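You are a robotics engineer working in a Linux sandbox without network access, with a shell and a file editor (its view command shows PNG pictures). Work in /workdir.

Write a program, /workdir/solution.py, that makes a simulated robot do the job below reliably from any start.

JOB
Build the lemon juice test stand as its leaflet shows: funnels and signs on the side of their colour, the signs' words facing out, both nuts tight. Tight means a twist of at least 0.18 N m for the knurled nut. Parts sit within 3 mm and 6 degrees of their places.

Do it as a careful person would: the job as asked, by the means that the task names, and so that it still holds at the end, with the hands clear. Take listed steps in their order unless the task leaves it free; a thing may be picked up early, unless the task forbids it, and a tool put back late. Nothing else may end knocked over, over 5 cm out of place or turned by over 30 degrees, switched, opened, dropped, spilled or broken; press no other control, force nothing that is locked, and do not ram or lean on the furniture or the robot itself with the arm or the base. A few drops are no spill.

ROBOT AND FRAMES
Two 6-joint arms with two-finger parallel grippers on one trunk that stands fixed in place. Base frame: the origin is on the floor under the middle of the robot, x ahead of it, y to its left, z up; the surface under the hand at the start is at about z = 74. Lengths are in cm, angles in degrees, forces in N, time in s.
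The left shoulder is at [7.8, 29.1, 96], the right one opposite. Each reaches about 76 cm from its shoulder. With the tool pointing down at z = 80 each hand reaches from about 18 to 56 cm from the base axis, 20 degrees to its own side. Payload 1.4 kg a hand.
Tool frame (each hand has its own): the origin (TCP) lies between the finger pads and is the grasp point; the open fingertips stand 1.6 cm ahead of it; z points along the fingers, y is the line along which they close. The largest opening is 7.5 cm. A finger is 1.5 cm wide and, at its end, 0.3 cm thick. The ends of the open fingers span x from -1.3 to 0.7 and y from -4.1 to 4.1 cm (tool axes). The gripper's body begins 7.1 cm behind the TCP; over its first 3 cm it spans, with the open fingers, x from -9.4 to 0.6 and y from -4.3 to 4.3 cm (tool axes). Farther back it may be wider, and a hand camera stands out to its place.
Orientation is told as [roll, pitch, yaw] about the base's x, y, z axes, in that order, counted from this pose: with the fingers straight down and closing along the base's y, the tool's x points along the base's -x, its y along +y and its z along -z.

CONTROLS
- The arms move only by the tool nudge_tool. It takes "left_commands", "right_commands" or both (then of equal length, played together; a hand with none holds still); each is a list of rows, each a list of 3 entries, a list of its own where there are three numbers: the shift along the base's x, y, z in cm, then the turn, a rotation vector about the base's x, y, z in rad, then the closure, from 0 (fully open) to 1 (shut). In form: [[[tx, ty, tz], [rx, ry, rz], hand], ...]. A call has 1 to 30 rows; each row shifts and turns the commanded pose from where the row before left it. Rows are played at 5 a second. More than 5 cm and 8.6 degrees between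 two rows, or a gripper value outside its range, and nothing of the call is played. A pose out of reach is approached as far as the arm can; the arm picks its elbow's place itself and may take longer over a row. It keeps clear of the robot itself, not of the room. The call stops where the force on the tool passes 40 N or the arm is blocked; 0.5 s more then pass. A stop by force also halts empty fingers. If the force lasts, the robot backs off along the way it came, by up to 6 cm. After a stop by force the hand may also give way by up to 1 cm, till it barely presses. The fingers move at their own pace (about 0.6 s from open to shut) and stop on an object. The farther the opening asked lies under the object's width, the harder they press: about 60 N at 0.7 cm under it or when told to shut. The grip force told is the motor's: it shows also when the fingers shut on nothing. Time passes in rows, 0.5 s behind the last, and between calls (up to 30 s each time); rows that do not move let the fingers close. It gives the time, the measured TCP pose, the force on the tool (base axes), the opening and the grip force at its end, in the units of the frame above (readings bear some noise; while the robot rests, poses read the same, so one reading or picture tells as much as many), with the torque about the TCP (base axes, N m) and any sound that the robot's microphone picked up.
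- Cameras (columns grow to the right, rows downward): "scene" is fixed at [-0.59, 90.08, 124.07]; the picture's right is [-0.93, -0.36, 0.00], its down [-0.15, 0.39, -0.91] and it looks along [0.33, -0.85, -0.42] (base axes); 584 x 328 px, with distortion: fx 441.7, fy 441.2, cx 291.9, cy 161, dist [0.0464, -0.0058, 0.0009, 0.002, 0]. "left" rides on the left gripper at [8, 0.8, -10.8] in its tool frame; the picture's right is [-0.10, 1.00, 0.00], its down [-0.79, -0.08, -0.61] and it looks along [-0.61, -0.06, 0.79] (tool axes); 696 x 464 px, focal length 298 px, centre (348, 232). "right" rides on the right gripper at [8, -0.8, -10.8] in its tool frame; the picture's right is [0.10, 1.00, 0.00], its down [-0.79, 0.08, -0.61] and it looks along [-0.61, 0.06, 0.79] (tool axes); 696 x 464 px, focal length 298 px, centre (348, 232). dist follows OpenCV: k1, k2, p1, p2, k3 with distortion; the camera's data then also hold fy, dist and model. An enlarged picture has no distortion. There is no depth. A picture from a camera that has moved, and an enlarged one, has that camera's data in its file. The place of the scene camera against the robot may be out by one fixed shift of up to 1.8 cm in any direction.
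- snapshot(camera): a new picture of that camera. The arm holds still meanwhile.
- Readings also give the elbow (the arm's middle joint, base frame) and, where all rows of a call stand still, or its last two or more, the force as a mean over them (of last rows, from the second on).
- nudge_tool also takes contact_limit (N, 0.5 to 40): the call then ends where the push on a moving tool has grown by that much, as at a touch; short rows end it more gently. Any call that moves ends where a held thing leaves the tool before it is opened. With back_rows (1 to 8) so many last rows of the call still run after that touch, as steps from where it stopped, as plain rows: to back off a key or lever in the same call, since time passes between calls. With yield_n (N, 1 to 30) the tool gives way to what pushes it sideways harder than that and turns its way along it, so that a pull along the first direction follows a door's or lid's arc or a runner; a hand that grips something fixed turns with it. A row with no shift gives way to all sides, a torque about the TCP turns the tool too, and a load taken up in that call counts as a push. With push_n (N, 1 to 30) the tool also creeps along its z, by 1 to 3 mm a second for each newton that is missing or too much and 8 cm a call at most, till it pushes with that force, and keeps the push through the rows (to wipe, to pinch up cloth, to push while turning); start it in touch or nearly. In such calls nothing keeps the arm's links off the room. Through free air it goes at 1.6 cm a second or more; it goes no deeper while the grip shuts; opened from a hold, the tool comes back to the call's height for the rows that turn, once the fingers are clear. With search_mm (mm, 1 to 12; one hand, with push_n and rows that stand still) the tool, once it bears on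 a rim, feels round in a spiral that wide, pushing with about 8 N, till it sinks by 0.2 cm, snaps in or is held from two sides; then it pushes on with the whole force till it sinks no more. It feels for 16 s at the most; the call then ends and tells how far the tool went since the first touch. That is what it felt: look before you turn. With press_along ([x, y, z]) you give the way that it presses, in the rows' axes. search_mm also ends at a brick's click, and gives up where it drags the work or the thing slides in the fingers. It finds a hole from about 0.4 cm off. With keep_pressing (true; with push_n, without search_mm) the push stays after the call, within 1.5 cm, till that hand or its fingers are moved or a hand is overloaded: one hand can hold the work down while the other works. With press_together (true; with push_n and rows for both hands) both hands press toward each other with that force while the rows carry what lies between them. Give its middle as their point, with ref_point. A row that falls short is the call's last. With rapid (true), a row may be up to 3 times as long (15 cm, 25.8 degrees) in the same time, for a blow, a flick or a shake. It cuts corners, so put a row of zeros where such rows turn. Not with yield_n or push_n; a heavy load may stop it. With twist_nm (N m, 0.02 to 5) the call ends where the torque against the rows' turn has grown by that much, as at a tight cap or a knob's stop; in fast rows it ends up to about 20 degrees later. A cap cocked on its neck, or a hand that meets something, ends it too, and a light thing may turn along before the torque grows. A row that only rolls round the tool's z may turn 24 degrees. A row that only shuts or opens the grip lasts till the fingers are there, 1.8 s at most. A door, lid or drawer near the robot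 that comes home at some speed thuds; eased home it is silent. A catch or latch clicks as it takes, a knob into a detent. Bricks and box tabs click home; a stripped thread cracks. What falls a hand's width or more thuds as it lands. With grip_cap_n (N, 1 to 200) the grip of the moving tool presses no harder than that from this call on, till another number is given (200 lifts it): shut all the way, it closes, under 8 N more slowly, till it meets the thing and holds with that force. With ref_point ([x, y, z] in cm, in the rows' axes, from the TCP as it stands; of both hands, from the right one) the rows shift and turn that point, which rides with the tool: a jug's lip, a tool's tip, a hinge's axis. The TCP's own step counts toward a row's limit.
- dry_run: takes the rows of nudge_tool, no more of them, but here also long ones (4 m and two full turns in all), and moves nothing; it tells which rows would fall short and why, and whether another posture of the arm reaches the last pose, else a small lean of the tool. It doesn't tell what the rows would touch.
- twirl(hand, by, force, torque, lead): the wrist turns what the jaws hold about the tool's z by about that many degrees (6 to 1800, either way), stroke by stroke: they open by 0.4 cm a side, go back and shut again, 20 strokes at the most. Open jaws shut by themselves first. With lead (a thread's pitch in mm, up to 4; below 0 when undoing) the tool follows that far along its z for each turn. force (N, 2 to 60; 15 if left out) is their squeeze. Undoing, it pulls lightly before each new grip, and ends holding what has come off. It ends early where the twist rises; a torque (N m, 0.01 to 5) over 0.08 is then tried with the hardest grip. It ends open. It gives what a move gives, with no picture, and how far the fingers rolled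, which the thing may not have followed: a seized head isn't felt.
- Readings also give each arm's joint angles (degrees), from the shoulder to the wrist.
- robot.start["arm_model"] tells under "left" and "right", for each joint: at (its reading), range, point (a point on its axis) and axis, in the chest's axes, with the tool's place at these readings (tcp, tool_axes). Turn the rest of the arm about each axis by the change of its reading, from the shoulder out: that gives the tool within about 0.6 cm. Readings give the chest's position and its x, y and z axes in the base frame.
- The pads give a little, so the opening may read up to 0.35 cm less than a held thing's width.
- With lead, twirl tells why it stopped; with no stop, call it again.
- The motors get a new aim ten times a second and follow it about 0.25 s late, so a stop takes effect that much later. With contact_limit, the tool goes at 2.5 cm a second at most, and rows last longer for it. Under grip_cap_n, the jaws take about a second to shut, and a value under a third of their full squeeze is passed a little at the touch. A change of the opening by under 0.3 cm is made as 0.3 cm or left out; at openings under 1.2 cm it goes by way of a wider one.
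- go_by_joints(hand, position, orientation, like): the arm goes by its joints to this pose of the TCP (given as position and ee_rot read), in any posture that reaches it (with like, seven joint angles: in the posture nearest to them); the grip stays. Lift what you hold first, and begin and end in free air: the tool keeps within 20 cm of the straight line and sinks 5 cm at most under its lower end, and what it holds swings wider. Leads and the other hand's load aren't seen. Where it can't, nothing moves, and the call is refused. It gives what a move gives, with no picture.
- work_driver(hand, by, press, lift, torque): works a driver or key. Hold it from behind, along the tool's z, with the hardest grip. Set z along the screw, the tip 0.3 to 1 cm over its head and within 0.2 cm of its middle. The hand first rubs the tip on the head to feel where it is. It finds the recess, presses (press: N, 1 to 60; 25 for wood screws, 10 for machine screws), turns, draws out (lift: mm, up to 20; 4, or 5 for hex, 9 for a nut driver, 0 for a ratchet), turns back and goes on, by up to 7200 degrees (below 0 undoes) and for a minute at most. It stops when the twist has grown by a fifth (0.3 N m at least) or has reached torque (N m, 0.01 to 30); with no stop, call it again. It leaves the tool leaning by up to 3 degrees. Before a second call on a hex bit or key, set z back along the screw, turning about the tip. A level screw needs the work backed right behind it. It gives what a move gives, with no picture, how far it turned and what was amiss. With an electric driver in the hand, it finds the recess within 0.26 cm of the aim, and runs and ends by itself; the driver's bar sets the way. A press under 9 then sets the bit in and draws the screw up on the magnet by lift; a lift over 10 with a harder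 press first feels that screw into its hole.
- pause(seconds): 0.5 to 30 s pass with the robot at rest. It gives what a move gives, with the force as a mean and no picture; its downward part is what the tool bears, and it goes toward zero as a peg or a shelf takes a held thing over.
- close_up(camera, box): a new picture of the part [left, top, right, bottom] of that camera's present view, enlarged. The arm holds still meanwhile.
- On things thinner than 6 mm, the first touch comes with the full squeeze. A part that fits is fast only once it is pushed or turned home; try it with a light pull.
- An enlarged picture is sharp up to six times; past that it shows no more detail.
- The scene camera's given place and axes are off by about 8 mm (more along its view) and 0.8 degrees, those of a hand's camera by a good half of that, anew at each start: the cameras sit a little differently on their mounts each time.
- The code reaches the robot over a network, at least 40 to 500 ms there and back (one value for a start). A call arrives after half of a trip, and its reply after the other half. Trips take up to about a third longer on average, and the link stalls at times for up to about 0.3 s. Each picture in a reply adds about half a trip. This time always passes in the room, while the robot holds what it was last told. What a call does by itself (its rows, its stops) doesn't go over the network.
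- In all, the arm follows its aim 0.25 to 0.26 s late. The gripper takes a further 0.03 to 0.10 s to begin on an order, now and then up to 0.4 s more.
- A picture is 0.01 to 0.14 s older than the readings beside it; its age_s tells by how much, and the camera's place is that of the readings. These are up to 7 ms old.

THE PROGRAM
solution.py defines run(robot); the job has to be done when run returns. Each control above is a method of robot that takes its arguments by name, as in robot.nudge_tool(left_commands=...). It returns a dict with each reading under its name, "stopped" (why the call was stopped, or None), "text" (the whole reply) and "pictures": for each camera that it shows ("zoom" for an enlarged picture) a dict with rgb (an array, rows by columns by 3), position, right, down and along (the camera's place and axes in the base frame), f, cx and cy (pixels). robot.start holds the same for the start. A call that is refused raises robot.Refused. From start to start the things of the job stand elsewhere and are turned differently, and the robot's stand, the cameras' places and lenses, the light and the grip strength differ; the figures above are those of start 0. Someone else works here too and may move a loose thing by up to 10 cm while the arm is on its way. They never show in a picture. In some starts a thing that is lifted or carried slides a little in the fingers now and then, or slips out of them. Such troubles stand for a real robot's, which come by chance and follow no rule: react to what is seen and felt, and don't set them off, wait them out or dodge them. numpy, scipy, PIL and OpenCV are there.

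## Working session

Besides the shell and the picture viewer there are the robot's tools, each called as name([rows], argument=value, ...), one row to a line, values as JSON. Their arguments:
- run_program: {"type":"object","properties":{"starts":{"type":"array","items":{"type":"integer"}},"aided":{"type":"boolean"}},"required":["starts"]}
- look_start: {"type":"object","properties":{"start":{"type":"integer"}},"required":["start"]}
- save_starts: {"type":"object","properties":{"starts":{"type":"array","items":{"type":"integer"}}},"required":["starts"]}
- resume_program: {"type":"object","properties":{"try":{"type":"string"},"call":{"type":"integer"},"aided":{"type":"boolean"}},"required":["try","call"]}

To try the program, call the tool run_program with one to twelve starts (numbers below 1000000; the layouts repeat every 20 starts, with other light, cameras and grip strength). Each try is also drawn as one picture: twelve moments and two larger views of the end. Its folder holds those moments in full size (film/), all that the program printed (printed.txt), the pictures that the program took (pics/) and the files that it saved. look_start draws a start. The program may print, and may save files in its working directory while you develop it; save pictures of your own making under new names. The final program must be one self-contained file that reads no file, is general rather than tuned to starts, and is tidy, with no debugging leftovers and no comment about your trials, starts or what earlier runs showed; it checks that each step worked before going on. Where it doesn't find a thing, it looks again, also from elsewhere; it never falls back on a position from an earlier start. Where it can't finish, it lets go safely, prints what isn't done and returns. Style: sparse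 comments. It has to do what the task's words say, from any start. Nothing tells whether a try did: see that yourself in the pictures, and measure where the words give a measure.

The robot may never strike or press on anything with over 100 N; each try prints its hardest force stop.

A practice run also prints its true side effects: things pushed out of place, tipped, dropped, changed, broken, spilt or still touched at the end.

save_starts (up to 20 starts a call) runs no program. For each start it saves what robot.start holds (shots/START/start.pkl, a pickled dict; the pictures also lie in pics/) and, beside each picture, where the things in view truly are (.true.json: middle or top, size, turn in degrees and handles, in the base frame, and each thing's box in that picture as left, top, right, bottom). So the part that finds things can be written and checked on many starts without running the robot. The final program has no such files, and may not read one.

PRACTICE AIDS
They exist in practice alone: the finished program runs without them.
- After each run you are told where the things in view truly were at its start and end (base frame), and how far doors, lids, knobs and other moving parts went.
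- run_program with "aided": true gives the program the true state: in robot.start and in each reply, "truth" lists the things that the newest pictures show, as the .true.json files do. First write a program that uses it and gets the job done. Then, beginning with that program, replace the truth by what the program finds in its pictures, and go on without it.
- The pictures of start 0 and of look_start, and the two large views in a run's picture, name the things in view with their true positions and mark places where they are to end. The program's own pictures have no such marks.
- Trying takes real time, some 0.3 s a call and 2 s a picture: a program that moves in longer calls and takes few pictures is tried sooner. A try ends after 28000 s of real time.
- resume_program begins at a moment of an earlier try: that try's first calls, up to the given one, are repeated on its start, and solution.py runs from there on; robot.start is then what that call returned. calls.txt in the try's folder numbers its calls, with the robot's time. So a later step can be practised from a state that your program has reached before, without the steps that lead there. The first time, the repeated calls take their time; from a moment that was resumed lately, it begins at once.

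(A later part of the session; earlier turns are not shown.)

```bash
cd /workdir && ls runs/066_start251 runs/066_start251/pics | head -80 && cat src/i_survey.py && cat src/g_find.py
```

```text
runs/066_start251:
calls.txt
film
film.png
pics
printed.txt
solution.py

runs/066_start251/pics:
000_left.json
000_left.png
000_right.json
000_right.png
000_scene.json
000_scene.png
002_left.json
002_left.png
003_right.json
003_right.png
006_left.json
006_left.png
007_right.json
007_right.png
009_left.json
009_left.png
010_right.json
010_right.png
014_left.json
014_left.png
017_left.json
017_left.png
019_left.json
019_left.png
022_left.json
022_left.png
024_left.json
024_left.png
027_left.json
027_left.png
029_left.json
029_left.png
034_right.json
034_right.png
036_right.json
036_right.png
039_right.json
039_right.png
041_right.json
041_right.png
044_right.json
044_right.png
046_right.json
046_right.png
049_right.json
049_right.png
053_left.json
053_left.png
054_right.json
054_right.png
056_left.json
056_left.png
057_right.json
057_right.png
060_left.json
060_left.png
061_right.json
061_right.png
064_left.json
064_left.png
065_right.json
065_right.png
067_left.json
067_left.png
068_right.json
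068_right.png
071_left.json
071_left.png
072_right.json
072_right.png
076_left.json
# ---------------------------------------------------------------- the first look round

LOOSE = (("funnel", "red", 1), ("funnel", "blue", 1), ("cone", None, 2), ("sieve", None, 2), ("nut", None, 2), ("glass", None, 2))


def look_from(room, x, y, z, tilt):
    """Both hands go to a place high over the table, mirrored, and take a picture."""
    paths = {}
    for arm in room.arms:
        postures = arm.joints(shift(x, np.arange(y, 0, -2) * arm.side, z) @ pointing(0, tilt))
        centres, radii = room.balls(arm, postures, FULL_OPENING)
        gaps = np.min([wall.distance(centres) - radii for wall, _ in room.walls], (0, 2))
        paths[arm] = arm.with_lead(arm.timed([postures[np.argmax(gaps > TRAVEL_GAP)]], 3))
    send(paths)
    return [room.look(arm) for arm in room.arms]


def calibrate_on_slab(room):
    views, sightings = [], []

    def add(view):
        views.append(view)
        fit = slab_in(view)
        if fit:
            sightings.append((view, view.inverse @ fit.pose))

    for count, place in enumerate(((25, 27, 107, 0), (33, 25, 109, 25), (30, 18, 108, 12), (36, 20, 104, 20))):
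        if count < 2 or len(sightings) < 2:
            for view in look_from(room, *place):
                add(view)
    if not sightings:
        raise Trouble("the slab is nowhere to be seen")
    slab = calibrate(room.arms, sightings, {})
    room.fixtures.append((block((slab[0, 3] + 4, 120), (-70, 70), (60, 108)), np.eye(4)))
    for arm in room.arms:
        room.park(arm.mate)
        for q in telling_postures(room, arm, slab, 7):
            room.travel(arm, q)
            add(room.look(arm))
    room.park(room.arms[1])
    own = {arm: [view for view in views if view.arm is arm] for arm in room.arms}
    slab = calibrate(room.arms, sightings, {arm: fingers_in(own[arm]) for arm in room.arms})
    say('calibrated', len(sightings), slab[:2, 3], yaw_of(slab), [a.errors for a in room.arms]) #dev
    for view in views:
        tool = view.arm.tool_at(view.posture)
        view.set_pose(tool @ view.arm.camera_mount())
        view.hands = hand_solids(tool, FULL_OPENING)
    for arm in room.arms:
        arm.wood = wood_of(own[arm])
    return slab, views


def take_stock(room, slab, views):
    """Lists the parts that the views show; gives the leaflet's stand, and tells if no part is missing."""
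    front, back, right, left = room.table
    area, top = (front + 0.5, min(back, front + 58), right + 1, left - 1), (front + 1, back - 1, right + 1, left - 1)
    room.parts = [Part("slab", slab)]
    leaflet = [(Solid(SHAPES["leaflet"].solids[0].corners * 1.04), find_leaflet(views, slab) @ shift(-0.5, 0, -0.3))]
    bridge = find_bridge(views, area, room.solids() + leaflet)
    if bridge is not None:
        room.parts.append(Part("bridge", bridge))
    for kind, colour, count in LOOSE:
        if kind == "sieve":
            rack = find_rack(views, area, room.solids() + leaflet)
            if rack is not None:
                room.parts += [Part("rack", rack)] + [Part(k, rack @ T, c) for k, c, T in rack_seats()]
        poses = find_loose(views, Part(kind, None, colour), area, top, room.solids() + leaflet, count)
        room.parts += [Part(kind, pose, colour) for pose in poses]
    return leaflet, len(room.parts) == 17


def survey(room):
    slab, views = calibrate_on_slab(room)
    rounds = (((-24, 18, 100, 0), (-24, 40, 100, 0), (-14, 38, 102, 14)), ((-30, 30, 102, -10), (-12, 20, 104, 25), (-10, 42, 104, 35)))
    room.walls = walls(*np.clip(find_table(views)[2:], (-60, 43), (-43, 60)))
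    for places in rounds:
        for ahead, y, z, tilt in places:
            views += look_from(room, np.clip(slab[0, 3] + ahead, 25, 42), y, z, tilt)
        room.table = find_table(views)
        room.walls = walls(*room.table[2:])
        fixtures, complete = take_stock(room, slab, views)
        if complete:
            break
    room.fixtures = fixtures
    say('stock', np.array(room.table), [(p.name, p.pose[:2, 3], round(float(yaw_of(p.pose)))) for p in room.parts]) #dev


# ---------------------------------------------------------------- finding things by colour

ANY = 9.0
# Ranges of log red/green, log blue/green and log green, each less that of the table's wood.
COLOURS = dict(
    table=((-0.05, 0.07), (-0.12, 0.07), (-ANY, ANY)),
    red=((0.35, ANY), (-0.15, ANY), (-ANY, ANY)),
    blue=((-ANY, -0.3), (0.45, ANY), (-ANY, ANY)),
    cone=((-ANY, -0.03), (-ANY, -0.4), (-ANY, ANY)),
    nut=((-0.12, 0.45), (-ANY, -0.14), (-ANY, ANY)),
    bridge=((0.03, 0.26), (0.02, 0.28), (-1.3, -0.15)),
    post=((0.08, 0.32), (-0.12, 0.24), (-ANY, -0.22)),
    sieve=((-0.27, -0.1), (0.2, 0.45), (-0.9, ANY)),
    slab=((-0.27, -0.1), (0.2, 0.45), (-0.9, ANY)),
    glass=((-0.24, -0.025), (0.05, 0.4), (-0.8, ANY)))
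COLOURS["rack"] = COLOURS["table"]
RACK_SIGNS, RACK_POSTS = (4.4, -3.15, 1.4), (3.6, 2.65, 0.4)
DICE = np.random.default_rng(0)


def likeness(tint, colour):
    low, high = np.array(COLOURS[colour], np.float32).T
    return np.clip(0.5 + (np.minimum(tint - low, high - tint) / np.float32([0.03, 0.04, 0.2])).min(-1), 0, 1)


def wood_of(views):
    points = grid(np.arange(36, 62, 1.5), np.arange(-42, 52, 1.5), [TABLE])
    tints = []
    for view in views:
        uv = view.project(points)
        tints.append(chroma(sample(view.rgb, uv[view.inside(uv) & view.sees(points, view.hands, 0.5)])))
    return np.median(np.vstack(tints), 0)


def uncovered(view, solids, area=None):
    """1 where the picture shows none of the solids, none of the hands and nothing beyond the area."""
    mask = np.ones(view.rgb.shape[:2], np.uint8)
    if area:
        v, u = np.indices(mask.shape)
        rays = np.dstack([u - view.centre[0], v - view.centre[1], np.full(u.shape, view.f)]) @ view.pose[:3, :3].T
        x, y, _ = (view.eye + rays * (TABLE - view.eye[2]) / np.minimum(rays[..., 2:], -1)).transpose(2, 0, 1)
        mask[(x < area[0]) | (x > area[1]) | (y < area[2]) | (y > area[3])] = 0
    for solid, T in view.hands + solids:
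        corners = apply(T, solid.corners)
        if apply(view.inverse, corners)[:, 2].max() > 1:
            cv2.fillConvexPoly(mask, cv2.convexHull(view.project(corners).round().astype(np.int32)), 0)
    mask[[0, -1]] = mask[:, [0, -1]] = 0
    return cv2.erode(mask, np.ones((5, 5))).astype(np.float32)


class Poll:
    """Asks the views that have a point in sight whether they see a colour there."""

    def __init__(self, views, colour, solids, area=None):
        self.views, self.maps = views, []
        for view in views:
            mask = uncovered(view, solids, area)
            self.maps.append(np.dstack([likeness(chroma(view.smooth()) - view.arm.wood, colour) * mask, mask]))

    def __call__(self, points):
        """The share of the views that do, and the number of views."""
        both = sum(sample(m, np.clip(v.project(points), -9, 999)) for v, m in zip(self.views, self.maps))
        return both[..., 0] / (both[..., 1] + 0.05), both[..., 1]

    def share(self, points):
        share, seen = self(points)
        return (share * seen).sum() / seen.sum() if seen.sum() >= 3 else np.nan


def peaks(poll, spots, area, solids, count, apart):
    """The likeliest places (score, x, y) in an area for a thing with these spots of colour."""
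    xs, ys = np.arange(area[0], area[1], 0.5), np.arange(area[2], area[3], 0.5)
    cells = grid(xs, ys, [TABLE])
    likely = poll(cells[:, None] + spots[::len(spots) // 3 + 1])[0].mean(1) > 0.15
    score = np.zeros(len(cells))
    if likely.any():
        share, seen = poll(cells[likely, None] + spots)
        score[likely] = (share.mean(1) - 0.5 * share.std(1)) * (seen.mean(1) > 0.7)
    for solid, T in solids:
        score[solid.distance(apply(inv(T), cells + [0, 0, 1])) < 0.6] = 0
    score = ndimage.gaussian_filter(score.reshape(len(xs), len(ys)), 1).ravel()
    found = []
    for _ in range(count):
        near = norm(cells - cells[score.argmax()]) < apart
        top = np.maximum(score - 0.85 * score.max(), 0) * near + 1e-12
        found.append((score.max(), *(top @ cells[:, :2] / top.sum())))
        score[near] = 0
    return found


def share_seen(view, shape, pose, solids):
    points = apply(pose, shape.outline(apply(inv(pose), view.eye))[::3, :3])
    return (view.inside(view.project(points)) & view.sees(points, view.hands + solids)).mean()


def best_views(views, shape, pose, solids, count):
    return sorted(views, key=lambda view: -share_seen(view, shape, pose, solids) ** 3 * view.scale(pose[:3, 3]))[:count]


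def tab_yaw(poll, pose):
    yaws = np.arange(0, 360, 3.0)
    tab = grid((-0.4, 0.4), (-5.0, -5.8), [4.9])
    share, body = (poll(apply(standing(*pose[:3, 3], yaws), tab * [wide, 1, 1]))[0] for wide in (1, 4))
    return yaws[ndimage.gaussian_filter1d(share.mean(1) - 0.4 * body.mean(1), 1.5, mode="wrap").argmax()]


def find_bridge(views, area, solids):
    xs, ys = np.arange(area[0], area[1], 0.4), np.arange(area[2], area[3], 0.4)
    cells = grid(xs, ys, [TABLE + BRIDGE_TOP])
    share, _ = Poll(views, "bridge", solids)(cells)
    labels, count = ndimage.label(ndimage.binary_opening(share.reshape(len(xs), len(ys)) > 0.5, iterations=2))
    labels, _ = ndimage.label(ndimage.binary_dilation(labels, iterations=5))
    inside = labels.ravel() * (share > 0.5)
    if not count or np.bincount(inside)[1:].max() < 300:
        return None
    points = cells[inside == np.bincount(inside)[1:].argmax() + 1, :2]
    middle, size, angle = cv2.minAreaRect(points.astype(np.float32))
    guess = standing(*middle, TABLE, angle + 90 * (size[1] > size[0]))
    fit = Fit(SHAPES["bridge"], guess, [0.5, 0.5, 0.05, 0, 0, 2], best_views(views, SHAPES["bridge"], guess, solids, 3), solids)
    return fit.pose if fit.match > 0.25 else None


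def find_rack(views, area, solids):
    spots = grid([0], (-1.5, 0, 1.5), (3.0, 5.6))
    found = [peaks(Poll(views, colour, solids), spots, area, solids, 3, 5) for colour in ("red", "blue")]
    best = None
    for red, blue in itertools.product(*found):
        between = np.subtract(blue[1:], red[1:])
        if min(red[0], blue[0]) > 0.15 and abs(norm(between) - 2 * RACK_SIGNS[0]) < 2.5:
            guess = standing(*np.add(red[1:], blue[1:]) / 2, TABLE, np.degrees(np.arctan2(*between[::-1])))
            guess = guess @ shift(y=-RACK_SIGNS[1])
            shape = joined(("rack", np.zeros(3)), *((kind, T[:3, 3]) for kind, _, T in rack_seats()))
            fit = Fit(shape, guess, [0.6, 0.8, 0.05, 0, 0, 5], best_views(views, shape, guess, solids, 4), solids)
            if fit.match > (best.match if best else 0.2):
                best = fit
    return best and best.pose


def rack_seats():
    return [(kind, colour, shift(s * x, y, z))
            for kind, colours, (x, y, z) in (("sign", ("red", "blue"), RACK_SIGNS), ("post", (None, None), RACK_POSTS))
            for s, colour in zip((-1, 1), colours)]


def find_table(views):
    """The table's bounds: front, back, right and left."""
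    xs, ys = np.arange(10, 115, 0.5), np.arange(-80, 85, 0.5)
    share, _ = Poll(views, "table", [])(grid(xs, ys, [TABLE]))
    wood = ndimage.binary_opening(share.reshape(len(xs), len(ys)) > 0.45, iterations=2)
    rows, columns = xs[wood.sum(1) > 50], ys[wood.sum(0) > 30]
    return rows.min(), rows.max(), columns.min(), columns.max()


def find_leaflet(views, slab):
    """The leaflet's stand, found by its white lower edge on the wood."""
    solids = Part("slab", slab).solids()
    paper, wood = Poll(views, "slab", solids), Poll(views, "table", solids)
    rim = [(y, 0.6) for y in range(-20, 21, 4)] + [(y, up) for y in (-20.3, 20.3) for up in (3, 6)]
    beside = [(y, -0.7) for y in range(-20, 21, 4)] + [(y, up) for y in (-22, 22) for up in (0.5, 2, 4)]
    rim, beside = (np.array([on_leaflet(*place) for place in places]) for places in (rim, beside))
    best = grid(slab[0, 3] + np.arange(6, 32), slab[1, 3] + np.arange(-24, 25, 2), np.arange(-24, 25, 4))
    for _ in range(2):
        poses = standing(best[:, 0], best[:, 1], TABLE, best[:, 2])
        score = paper(apply(poses, rim))[0].mean(1) + wood(apply(poses, beside))[0].mean(1)
        best = best[score.argmax()] + grid(np.arange(-1, 1.1, 0.25), np.arange(-3, 3.1, 0.5), np.arange(-4, 5))
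    guess, shape = poses[score.argmax()], SHAPES["leaflet"]
    say('leaflet', score.max()) #dev
    return Fit(shape, guess, [0.4, 0.7, 0.1, 0, 0.7, 1], best_views(views, shape, guess, solids, 4), solids).pose


def find_loose(views, part, area, table, solids, count=1):
    """Poses at which upright parts like this one stand on the table."""
    shape, poses = part.shape, []
    poll = Poll(views, part.colour, solids, table if part.kind == "glass" else None)
    for score, x, y in peaks(poll, shape.spots, area, solids, count + 2, 1.6 * shape.radius):
        guess = standing(x, y)
        if part.kind == "funnel":
            guess = standing(x, y, TABLE, tab_yaw(poll, guess))
        spread = [0.35, 0.35, 0.03, 0, 0, dict(funnel=4, cone=10).get(part.kind, 0)]
        fit = Fit(shape, guess, spread, best_views(views, shape, guess, solids, 3), solids)
        say('      cand', part.name, round(score, 2), round(fit.match, 2), round(fit.weakest, 2), fit.count, fit.pose[:2, 3]) #dev
        if score > 0.35 and fit.match > 0.27 and score + fit.match > 0.85:
            poses.append((score + fit.match, fit.pose))
    return [pose for _, pose in sorted(poses, key=lambda found: -found[0])[:count]]


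def look_alike(colour, other):
    a, b = np.array(COLOURS[colour]), np.array(COLOURS[other])
    return (np.maximum(a[:, 0], b[:, 0]) < np.minimum(a[:, 1], b[:, 1])).all() and other != "rack"


def colour_votes(room, part, views):
    """A score for points: 1 where all views show the part's colour, below 0 where they show bare table."""
    twins = [p for p in room.parts if not look_alike(part.colour, p.colour)] + [part]
    area = np.add(room.table, (1, -1, 1, -1)).tolist() if look_alike(part.colour, "slab") else None
    maps = []
    for view in views:
        like = likeness(chroma(view.smooth()) - view.arm.wood, part.colour)
        if part.kind == "funnel":
            like = np.maximum(like, ndimage.binary_fill_holes(like > 0.5))
        maps.append(like * uncovered(view, room.solids(twins) + room.fixtures, area)
                    - 0.5 * (1 - like) * uncovered(view, room.solids([part])))
    return lambda points: sum(sample(m, np.clip(v.project(points), -9, 999)) for v, m in zip(views, maps)) / len(views)


def any_attitudes(count):
    poses = np.tile(np.eye(4), (count, 1, 1))
    poses[:, :3, :3] = Rotation.from_quat(DICE.normal(size=(count, 4))).as_matrix()
    return poses


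def tumbled(votes, shape, table, count, rests=None):
    """Unlike poses, in any attitude or resting on the table in one of the given ways, at which a shape gathers the most votes."""
    tries = 1500
    if rests is None:
        poses, free, heights = any_attitudes(tries), np.ones(6), TABLE + np.arange(0.4, 21, 1.0)
    else:
        poses, free = turn(Z, DICE.uniform(0, 360, tries)) @ DICE.choice(rests, tries) @ shape.middle, np.array([1, 1, 0, 0, 0, 1])
        heights = [poses[:, 2, 3].mean()]
    cells = grid(np.arange(table[0] - 2, table[1], 0.8), np.arange(table[2], table[3], 0.8), heights)
    weights = np.maximum(votes(cells) - 0.25, 0).astype(float) ** 3
    if not weights.any():
        return []
    poses[:, :3, 3] = np.where(free[:3], DICE.choice(cells, tries, p=weights / weights.sum()), poses[:, :3, 3])
    body, scores = apply(inv(shape.middle), shape.body), np.full(tries, -np.inf)
    for size in np.geomspace(1, 0.1, 60):
        steps = DICE.normal(size=(tries, 6)) * size * DICE.random((tries, 1)) * free
        tried = shift(*(poses[:, :3, 3] + 0.3 * norm(body).max() * steps[:, :3]).T)
        tried[:, :3, :3] = Rotation.from_rotvec(0.5 * steps[:, 3:]).as_matrix() @ poses[:, :3, :3]
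        height = apply(tried, body)[..., 2].min(1) - TABLE - 0.1
        tried[:, 2, 3] -= np.minimum(height, 0)
        score = votes(apply(tried, body)).mean(1) - 0.01 * np.clip(height, 0, 2)
        poses[score > scores], scores = tried[score > scores], np.maximum(score, scores)
    found = []
    while len(found) < count and scores.max() > 0.15:
        best = poses[scores.argmax()]
        found.append(best @ inv(shape.middle))
        along = (poses[:, :3, :3] * best[:3, :3]).sum(1) > 0.9
        scores[(norm(poses[:, :3, 3] - best[:3, 3]) < 2) & along[:, Z] & (along[:, X] | (shape.period < 180))] = 0
    return found


def overturned(shape, pose):
    return pose @ shape.middle @ turn(X, 180) @ inv(shape.middle)


def spun(votes, shape, pose):
    """The turn about a shape's own axis at which it gathers the most votes."""
    poses = pose @ turn(Z, np.arange(-180, 180, 4.0))
    return poses[ndimage.gaussian_filter1d(votes(apply(poses, shape.skin)).mean(1), 1.5, mode="wrap").argmax()]


def laid_down(shape, pose):
    """The nearest pose at which a shape lies firmly on the table."""
    hull = Solid(apply(inv(shape.middle), shape.corners))
    firm = hull.distance(-hull.planes[:, :3] * hull.planes[:, 3:]) < 0.05
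    normals = hull.planes[firm, :3] @ pose[:3, :3].T
    side = normals[normals[:, 2].argmin()]
    axis = np.cross(side, [0, 0, -1])
    tip = axis / max(norm(axis), 1e-9) * np.degrees(np.arccos(min(-side[2], 1)))
    pose = moved(pose @ shape.middle, np.r_[0, 0, 0, tip]) @ inv(shape.middle)
    return shift(z=TABLE - apply(pose, shape.corners)[:, 2].min()) @ pose


LEGIBLE = 0.07
SIGN_TURNS = SHAPES["sign"].middle @ turn(Y, [0, 0, 180, 180]) @ turn(Z, [0, 180, 0, 180]) @ inv(SHAPES["sign"].middle)


def read_sign(room, view, pose):
    """Of a sign's four like poses the one that agrees with the face in view, and whether that face has the words."""
    image, eye = view.smooth().min(-1), apply(inv(pose), view.eye)

    def line(T, low, high):
        return apply(T, grid(np.arange(-2.0, 2.01, 0.05), [-0.2], np.linspace(low, high, 6)))

    def strokes(points):
        rows = sample(image, view.project(points)).reshape(-1, 6)
        return np.median(np.abs(rows - ndimage.gaussian_filter1d(rows, 6, axis=0))) / (rows.mean() + 25)

    opaque, words = room.solids([p for p in room.parts if p.kind in ("sign", "glass")]) + view.hands, line(pose, 3.1, 3.8)
    if abs(eye[Y]) < 0.3 * norm(eye) or (view.inside(view.project(words)) & view.sees(words, opaque)).mean() < 0.7:
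        return pose, False
    scores = [strokes(line(T, 3.1, 3.8)) - strokes(line(T, 0.8, 1.5)) if apply(inv(T), view.eye)[Y] < 0 else LEGIBLE
              for T in pose @ SIGN_TURNS]
    say('    words', np.array(scores).round(3).tolist()) #dev
    return pose @ SIGN_TURNS[np.argmax(scores)], max(scores) > LEGIBLE
```

View /workdir/runs/066_start251/film.png

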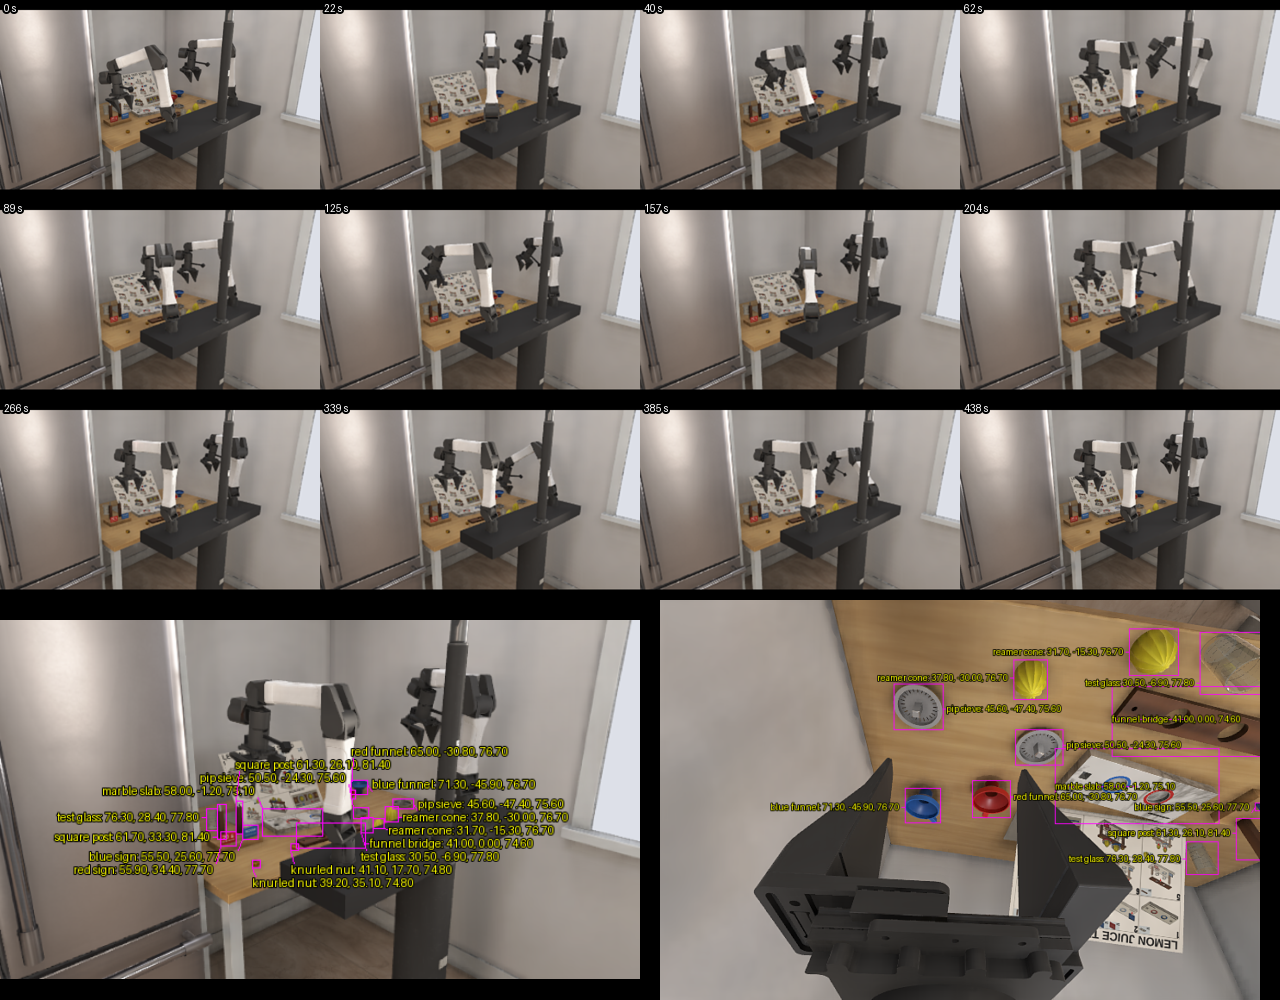

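```bash
cd /workdir && cat src/k_job.py; cat mk.py; ls dev
```

```text
# ---------------------------------------------------------------- the job

class Seat:
    """A place in the stand: on top of its supports, at an offset in the first one's frame."""

    def __init__(self, room, kind, side):
        self.room, self.kind, self.side = room, kind, side
        self.colour = ("red" if side > 0 else "blue") if kind in ("sign", "funnel") else kind
        self.name = kind + {1: " on the red side", 0: "", -1: " on the blue side"}[side]
        self.part, self.done = None, False

    def below(self, kind, side=None):
        return next(s.part for s in self.room.seats if s.kind == kind and side in (None, s.side))

    def above(self):
        """The filled seat that is stacked on this one."""
        kind = dict(funnel="sieve", sieve="cone").get(self.kind)
        return next((s for s in self.room.seats if (s.kind, s.side) == (kind, self.side) and s.part), None)

    @property
    def support(self):
        if self.kind in ("nut", "funnel"):
            return self.below("bridge")
        if self.kind in ("sieve", "cone"):
            return self.below("funnel" if self.kind == "sieve" else "sieve", self.side)
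        return self.room.parts[0]

    def pose(self):
        slab, T, s = self.room.parts[0].pose, self.support.pose, self.side
        if self.kind in ("nut", "funnel"):
            T = T @ turn(Z, 180 * (abs(yaw_of(inv(slab) @ T)) > 90))
        x, y, rim = dict(
            sign=(SLOT_X, SLOT_Y, SLAB_TOP), glass=(RING_X, ROW_Y, SLAB_TOP), post=(SOCKET_X, ROW_Y, SLAB_TOP),
            bridge=(0, ROW_Y, SLAB_TOP - DEPTH["post"] + POST_TOP), nut=(SOCKET_X, 0, POST_TOP - POST_WOOD),
            funnel=(RING_X, 0, BRIDGE_TOP), sieve=(0, 0, FUNNEL_TOP), cone=(0, 0, 3.2))[self.kind]
        T = T @ shift(s * x, y, rim - DEPTH[self.kind])
        return standing(*T[:3, 3], yaw_of(slab)) if self.kind == "sieve" else T

    def askew(self, part):
        return abs(wrap(yaw_of(inv(self.pose()) @ part.pose), part.shape.period)) if part.shape.period else 0

    def takes(self, part):
        miss, low = inv(self.pose()) @ part.pose, -0.45 - THREAD * (self.kind == "nut")
        return part.keyed and norm(miss[:2, 3]) < 0.7 and low < miss[2, 3] < 0.45 and self.askew(part) < 4.5 and lean_of(miss) < 6


def make_seats(room):
    return [Seat(room, kind, side) for kind in ("sign", "glass", "post", "bridge", "nut", "funnel", "sieve", "cone")
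            for side in ((0,) if kind == "bridge" else (1, -1))]


def next_seat(room):
    return next((seat for seat in room.seats if not seat.done), None)


def see_turn(room, seat, views):
    """Notes how far a funnel, a sieve or a cone has turned in its seat, if the views agree; a cone takes its sieve along."""
    part = seat.part
    fits = [fit_resting(room, part, [view], 0.3, DOUBT.get(part.kind, 8), vertical=0.25) for view in views]
    turns = [wrap(yaw_of(inv(part.pose) @ fit.pose), 30 if part.kind == "cone" else part.shape.period) for fit in fits if fit.good]
    say('    TURN', part.name, np.array(turns), round(seat.askew(part), 1)) #dev
    if len(turns) > 1 and np.ptp(turns) < 4:
        for turning in (part, seat.support) if part.kind == "cone" else (part,):
            turning.pose = turning.pose @ turn(Z, np.median(turns))


def check_stand(room, views):
    """Follows the slab if it has moved, seeks each part that the views should show but don't, and reopens spoilt seats."""
    slab, strays = room.parts[0], []
    sightings = [fit.pose for fit in map(slab_in, views) if fit]
    if sightings and all(norm(step_to(slab.pose, T) * [1, 1, 0, 0, 0, 0.25]) > 1 for T in sightings):
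        move = standing(*sightings[0][:2, 3], slab.pose[2, 3], yaw_of(sightings[0])) @ inv(slab.pose)
        for part in [p for p in room.parts if p.done or p is slab]:
            part.pose = move @ part.pose
    stacked = [seat for seat in room.seats if seat.part and seat.kind in ("funnel", "sieve", "cone")]
    for seat in stacked:
        if seat.kind != "sieve" or not seat.above():
            see_turn(room, seat, views)
    for part in [p for p in room.parts[1:] if views and p.kind != "rack" and not room.holder(p)]:
        others = in_the_way(room, part)
        view, = best_views(views, part.shape, part.pose, others, 1)
        if share_seen(view, part.shape, part.pose, others) > 0.6 and norm(part.pose[:3, 3] - view.eye) < 55:
            fit = fit_resting(room, part, [view], 0.4, DOUBT.get(part.kind, 2), vertical=0.25)
            say('    CHECK', part.name, part.done, round(fit.match, 2), round(fit.weakest, 2), fit.count, round(norm(part.pose[:3, 3] - view.eye))) #dev
            if fit.match < 0.2:
                with contextlib.suppress(Lost):
                    find_again(room, part)
                    strays.append(part)
    for seat in room.seats[::-1]:
        if seat.part and (not seat.takes(seat.part) if seat.part in strays else seat in stacked and seat.askew(seat.part) > 5):
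            reopen(room, seat)


def reopen(room, seat):
    """Gives up a seat, after taking off what is stacked on its part."""
    say('    REOPEN', seat.name, step_to(seat.pose(), seat.part.pose)) #dev
    above = seat.above()
    if above:
        rider = above.part
        reopen(room, above)
        rider.keyed = rider.kind != "cone"
        put_aside(room, rider)
    if seat.part:
        seat.part.done, seat.part, seat.done = False, None, False


def recover(room, arm, part, guesses):
    """Draws the hand back from where a part has gone astray, and finds it and all that it has moved."""
    with contextlib.suppress(Trouble):
        arm.line(arm.tool @ shift(z=-BACK_OFF))
    check_stand(room, find_again(room, part, *guesses))


def step_on(room, part, goals, seat=None):
    """Takes the next step toward one of the goals, in a seat or on the table; tells if the part is there."""
    empty_hands(room, part)
    steps = Planner(room, part, goals).steps()
    (how, arm, grasp, pose), origin = steps[0], part.pose
    say(room.robot.t, len(room.robot.log), part.name, [(h, a.name, round(180 - lean_of(g.pose)), T[:2, 3]) for h, a, g, T in steps]) #dev
    try:
        if how == "pick":
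            pick(room, arm, part, grasp)
        elif seat and not part.keyed:
            show_to_mate(room, room.holder(part))
            return False
        elif how == "air":
            hand_over(room, part, arm, grasp, pose)
        elif how == "table" or not seat:
            set_down(room, arm, pose)
        else:
            insert(room, arm, seat, pose)
            let_go(room, arm, pose)
            say('    result', step_to(seat.pose(), part.pose), seat.takes(part)); truth(part.kind) #dev
            return seat.takes(part)
        return how == "seat"
    except Trouble as trouble:
        say('    TROUBLE', trouble) #dev
        part.setbacks.append((arm, pose @ grasp.pose))
        with contextlib.suppress(Trouble):
            if isinstance(trouble, Astray):
                recover(room, arm, part, [origin, pose])
                return bool(seat) and seat.takes(part)
            if isinstance(trouble, Amiss):
                part.keyed = part.keyed and part.kind != "cone"
                check_stand(room, look_round(room, seat.support, seat.pose()[:3, 3], closely=seat.kind in ("sieve", "cone")))
        return False


def put_aside(room, part, places=None):
    places = free_poses(room, part) if places is None else places
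    if not (places and any(step_on(room, part, places) for _ in range(10))):
        raise NoWay(f"there is no place for the {part.name}")


def empty_hands(room, but=None):
    for arm in room.arms:
        if arm.load and arm.load[0] is not but and not room.holder(but):
            put_aside(room, arm.load[0])


def make_way(room, part, goals):
    """Moves aside the nearest loose part that keeps the hands from this one; tells if there was one."""
    parts = room.parts
    loose = [p for p in parts if p is not part and not p.done and p.kind not in ("slab", "rack", "sign")]
    loose.sort(key=lambda p: norm(p.pose[:2, 3] - part.pose[:2, 3]))
    for count, other in enumerate(loose[:4]):
        with contextlib.suppress(NoWay):
            try:
                room.parts = [p for p in parts if p not in loose[:count + 1]]
                Planner(room, part, goals).steps()
            finally:
                room.parts = parts
            put_aside(room, other, free_poses(room, other, keep_out=[(drum((20, 0), (20, 9)), upright(part.pose))]))
            return True
    return False


def look_ahead(room):
    """Moves aside, while there is room for it, each part that the growing stand would keep the hands from."""
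    future = copy.copy(room)
    future.parts, future.seats = [p for p in room.parts if p.kind in ("slab", "rack")], make_seats(future)
    for seat in future.seats:
        for part in room.parts:
            if part.kind == seat.kind not in ("sign", "post") and seat.side < 1 and not within_grasp(future, part, [part.pose]):
                say('AHEAD', part.name, part.pose[:2, 3]) #dev
                with contextlib.suppress(NoWay):
                    put_aside(room, part, within_grasp(future, part, free_poses(room, part)[::1 if part.kind == "bridge" else 5]))
        seat.part = Part(seat.kind, seat.pose())
        future.parts.append(seat.part)


def find_missing(room):
    listed = collections.Counter((part.kind, part.colour) for part in room.parts)
    for kind, colour in (collections.Counter((seat.kind, seat.colour) for seat in room.seats) - listed).elements():
        part = Part(kind, standing(45, 0), None if colour == kind else colour)
        find_again(room, part)
        room.parts.append(part)


def fill(room, seat):
    """Puts a part in the seat, unless an earlier seat turns out to be empty."""
    free = [p for p in room.parts if (p.kind, p.colour) == (seat.kind, seat.colour) and not p.done]
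    part = min(free, key=lambda p: (not room.holder(p), norm(p.pose[:2, 3] - seat.pose()[:2, 3])))
    for _ in range(24):
        goals = turned(seat.pose(), 30 if part.kind == "cone" and not part.keyed else part.shape.period)
        try:
            if step_on(room, part, goals, seat):
                part.done, seat.part = True, part
        except NoWay:
            if not make_way(room, part, goals):
                if part.margin < 0.5:
                    raise
                part.margin = 0.4
        if seat.part or seat is not next_seat(room):
            return
    raise Trouble(f"the {part.name} could not be put in its place")


def fasten(room, seat):
    empty_hands(room)
    try:
        screw_on(room, seat)
        seat.done = True
    except Trouble as trouble:
        say('    TROUBLE', trouble) #dev
        for arm in room.arms:
            arm.grip(NUT_OPENING)
        with contextlib.suppress(Trouble):
            find_again(room, seat.part)
        if not seat.takes(seat.part):
            reopen(room, seat)


def build(room):
    """Fills the seats in their order and looks the stand over, till nothing is left to do."""
    for _ in range(len(room.seats) + 14):
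        seat = next_seat(room)
        if not seat:
            bridge = room.seats[0].below("bridge")
            with contextlib.suppress(Trouble):
                check_stand(room, look_round(room, bridge, bridge.pose[:3, 3]))
            if not next_seat(room):
                return
            continue
        if not seat.part:
            fill(room, seat)
        if seat.part and seat.kind == "nut":
            fasten(room, seat)
        else:
            seat.done = bool(seat.part)
        checkpoint(room, f'{seat.kind}{seat.side}') #dev


def lay_down(room, arm):
    """Lowers a part that can't be set down squarely onto a free place, just as it hangs, and lets go."""
    (part, held), start = arm.load, arm.tool
    centres, radii = room.balls(arm, arm.q[None], arm.grasp.opening, arm.load)
    for place in free_poses(room, part)[::12]:
        tool = shift(*(place - start @ held)[:2, 3], TABLE - (centres[0, :, 2] - radii).min()) @ start
        with contextlib.suppress(NoWay):
            room.travel(arm, arm.joints(shift(z=3) @ tool))
            arm.line(tool, 0.5, free=False)
            part.pose, arm.load = arm.tool @ held, None
            arm.grip(arm.grasp.opening)
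            arm.line(arm.tool @ shift(z=-BACK_OFF))
        if not arm.load:
            return


def withdraw(room):
    """Sets down whatever is still held and draws both hands back."""
        empty_hands(room)
    for arm in room.arms + room.arms[:1]:
            if arm.load:
                lay_down(room, arm)
            room.park(arm)


def run(robot):
    room = Room(robot)
    room.seats = make_seats(room)
    try:
        survey(room)
        find_missing(room)
        checkpoint(room, 'survey') #dev
        look_ahead(room)
        build(room)
    except Exception as trouble:
        say(traceback.format_exc()) #dev
        print(f"Stopped: {trouble}.")
    withdraw(room)
    left = [seat.name for seat in room.seats if not seat.done]
    print("Not done: " + ", ".join(left) if left else "The stand is built.")
"""python3 mk.py [final] [stop=NAME] [from=RUN:CALL[:START]] [extra.py]"""
import sys,glob,base64,zlib,re
src=''.join(open(f).read() for f in sorted(glob.glob('src/*.py')))
if 'final' in sys.argv:
    src=''.join(l for l in src.splitlines(True) if not l.rstrip().endswith('#dev')).rstrip()+'\n'
else:
    src+='\n'+open('dev/rec.py').read()
    for a in sys.argv[1:]:
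        if a.startswith('stop='): src+=f'STOP_AT={a[5:]!r}\n'
        elif a.startswith('from='):
            r,c,*s=a[5:].split(':');f=glob.glob(f'runs/{int(r):03d}_start{s[0] if s else "*"}/ck_{int(c):04d}_*.pkl')[0];print(f)
            src+=f'STATE=({int(c)},{base64.b64encode(zlib.compress(open(f,"rb").read()))!r})\n'
        else: src+=open(a).read()
compile(src,'solution.py','exec');open('solution.py','w').write(src)
an.py
base.py
c1.py
e1.py
e2.py
e3.py
e4.py
e5.py
e6.py
e7.py
e8.py
ed.py
g1.py
g2.py
g3.py
g4.py
g5.py
h1.py
l1.py
l2.py
l3.py
lab.py
lean.py
mock.py
moves.py
mv.py
n1.py
n2.py
n3.py
n4.py
near.py
o1.py
o2.py
o3.py
p1.py
p10.py
p6.py
p6b.py
p7.py
p8.py
p9.py
q1.py
q2.py
q3.py
q4.py
q5.py
q6.py
q7.py
q8.py
r1.py
r2.py
r3.py
rec.py
s1.py
sh.sh
stat.py
t1.py
t2.py
t3.py
t5.py
tr.sh
x_lay.py
x_reopen.py
x_wrist.py
```

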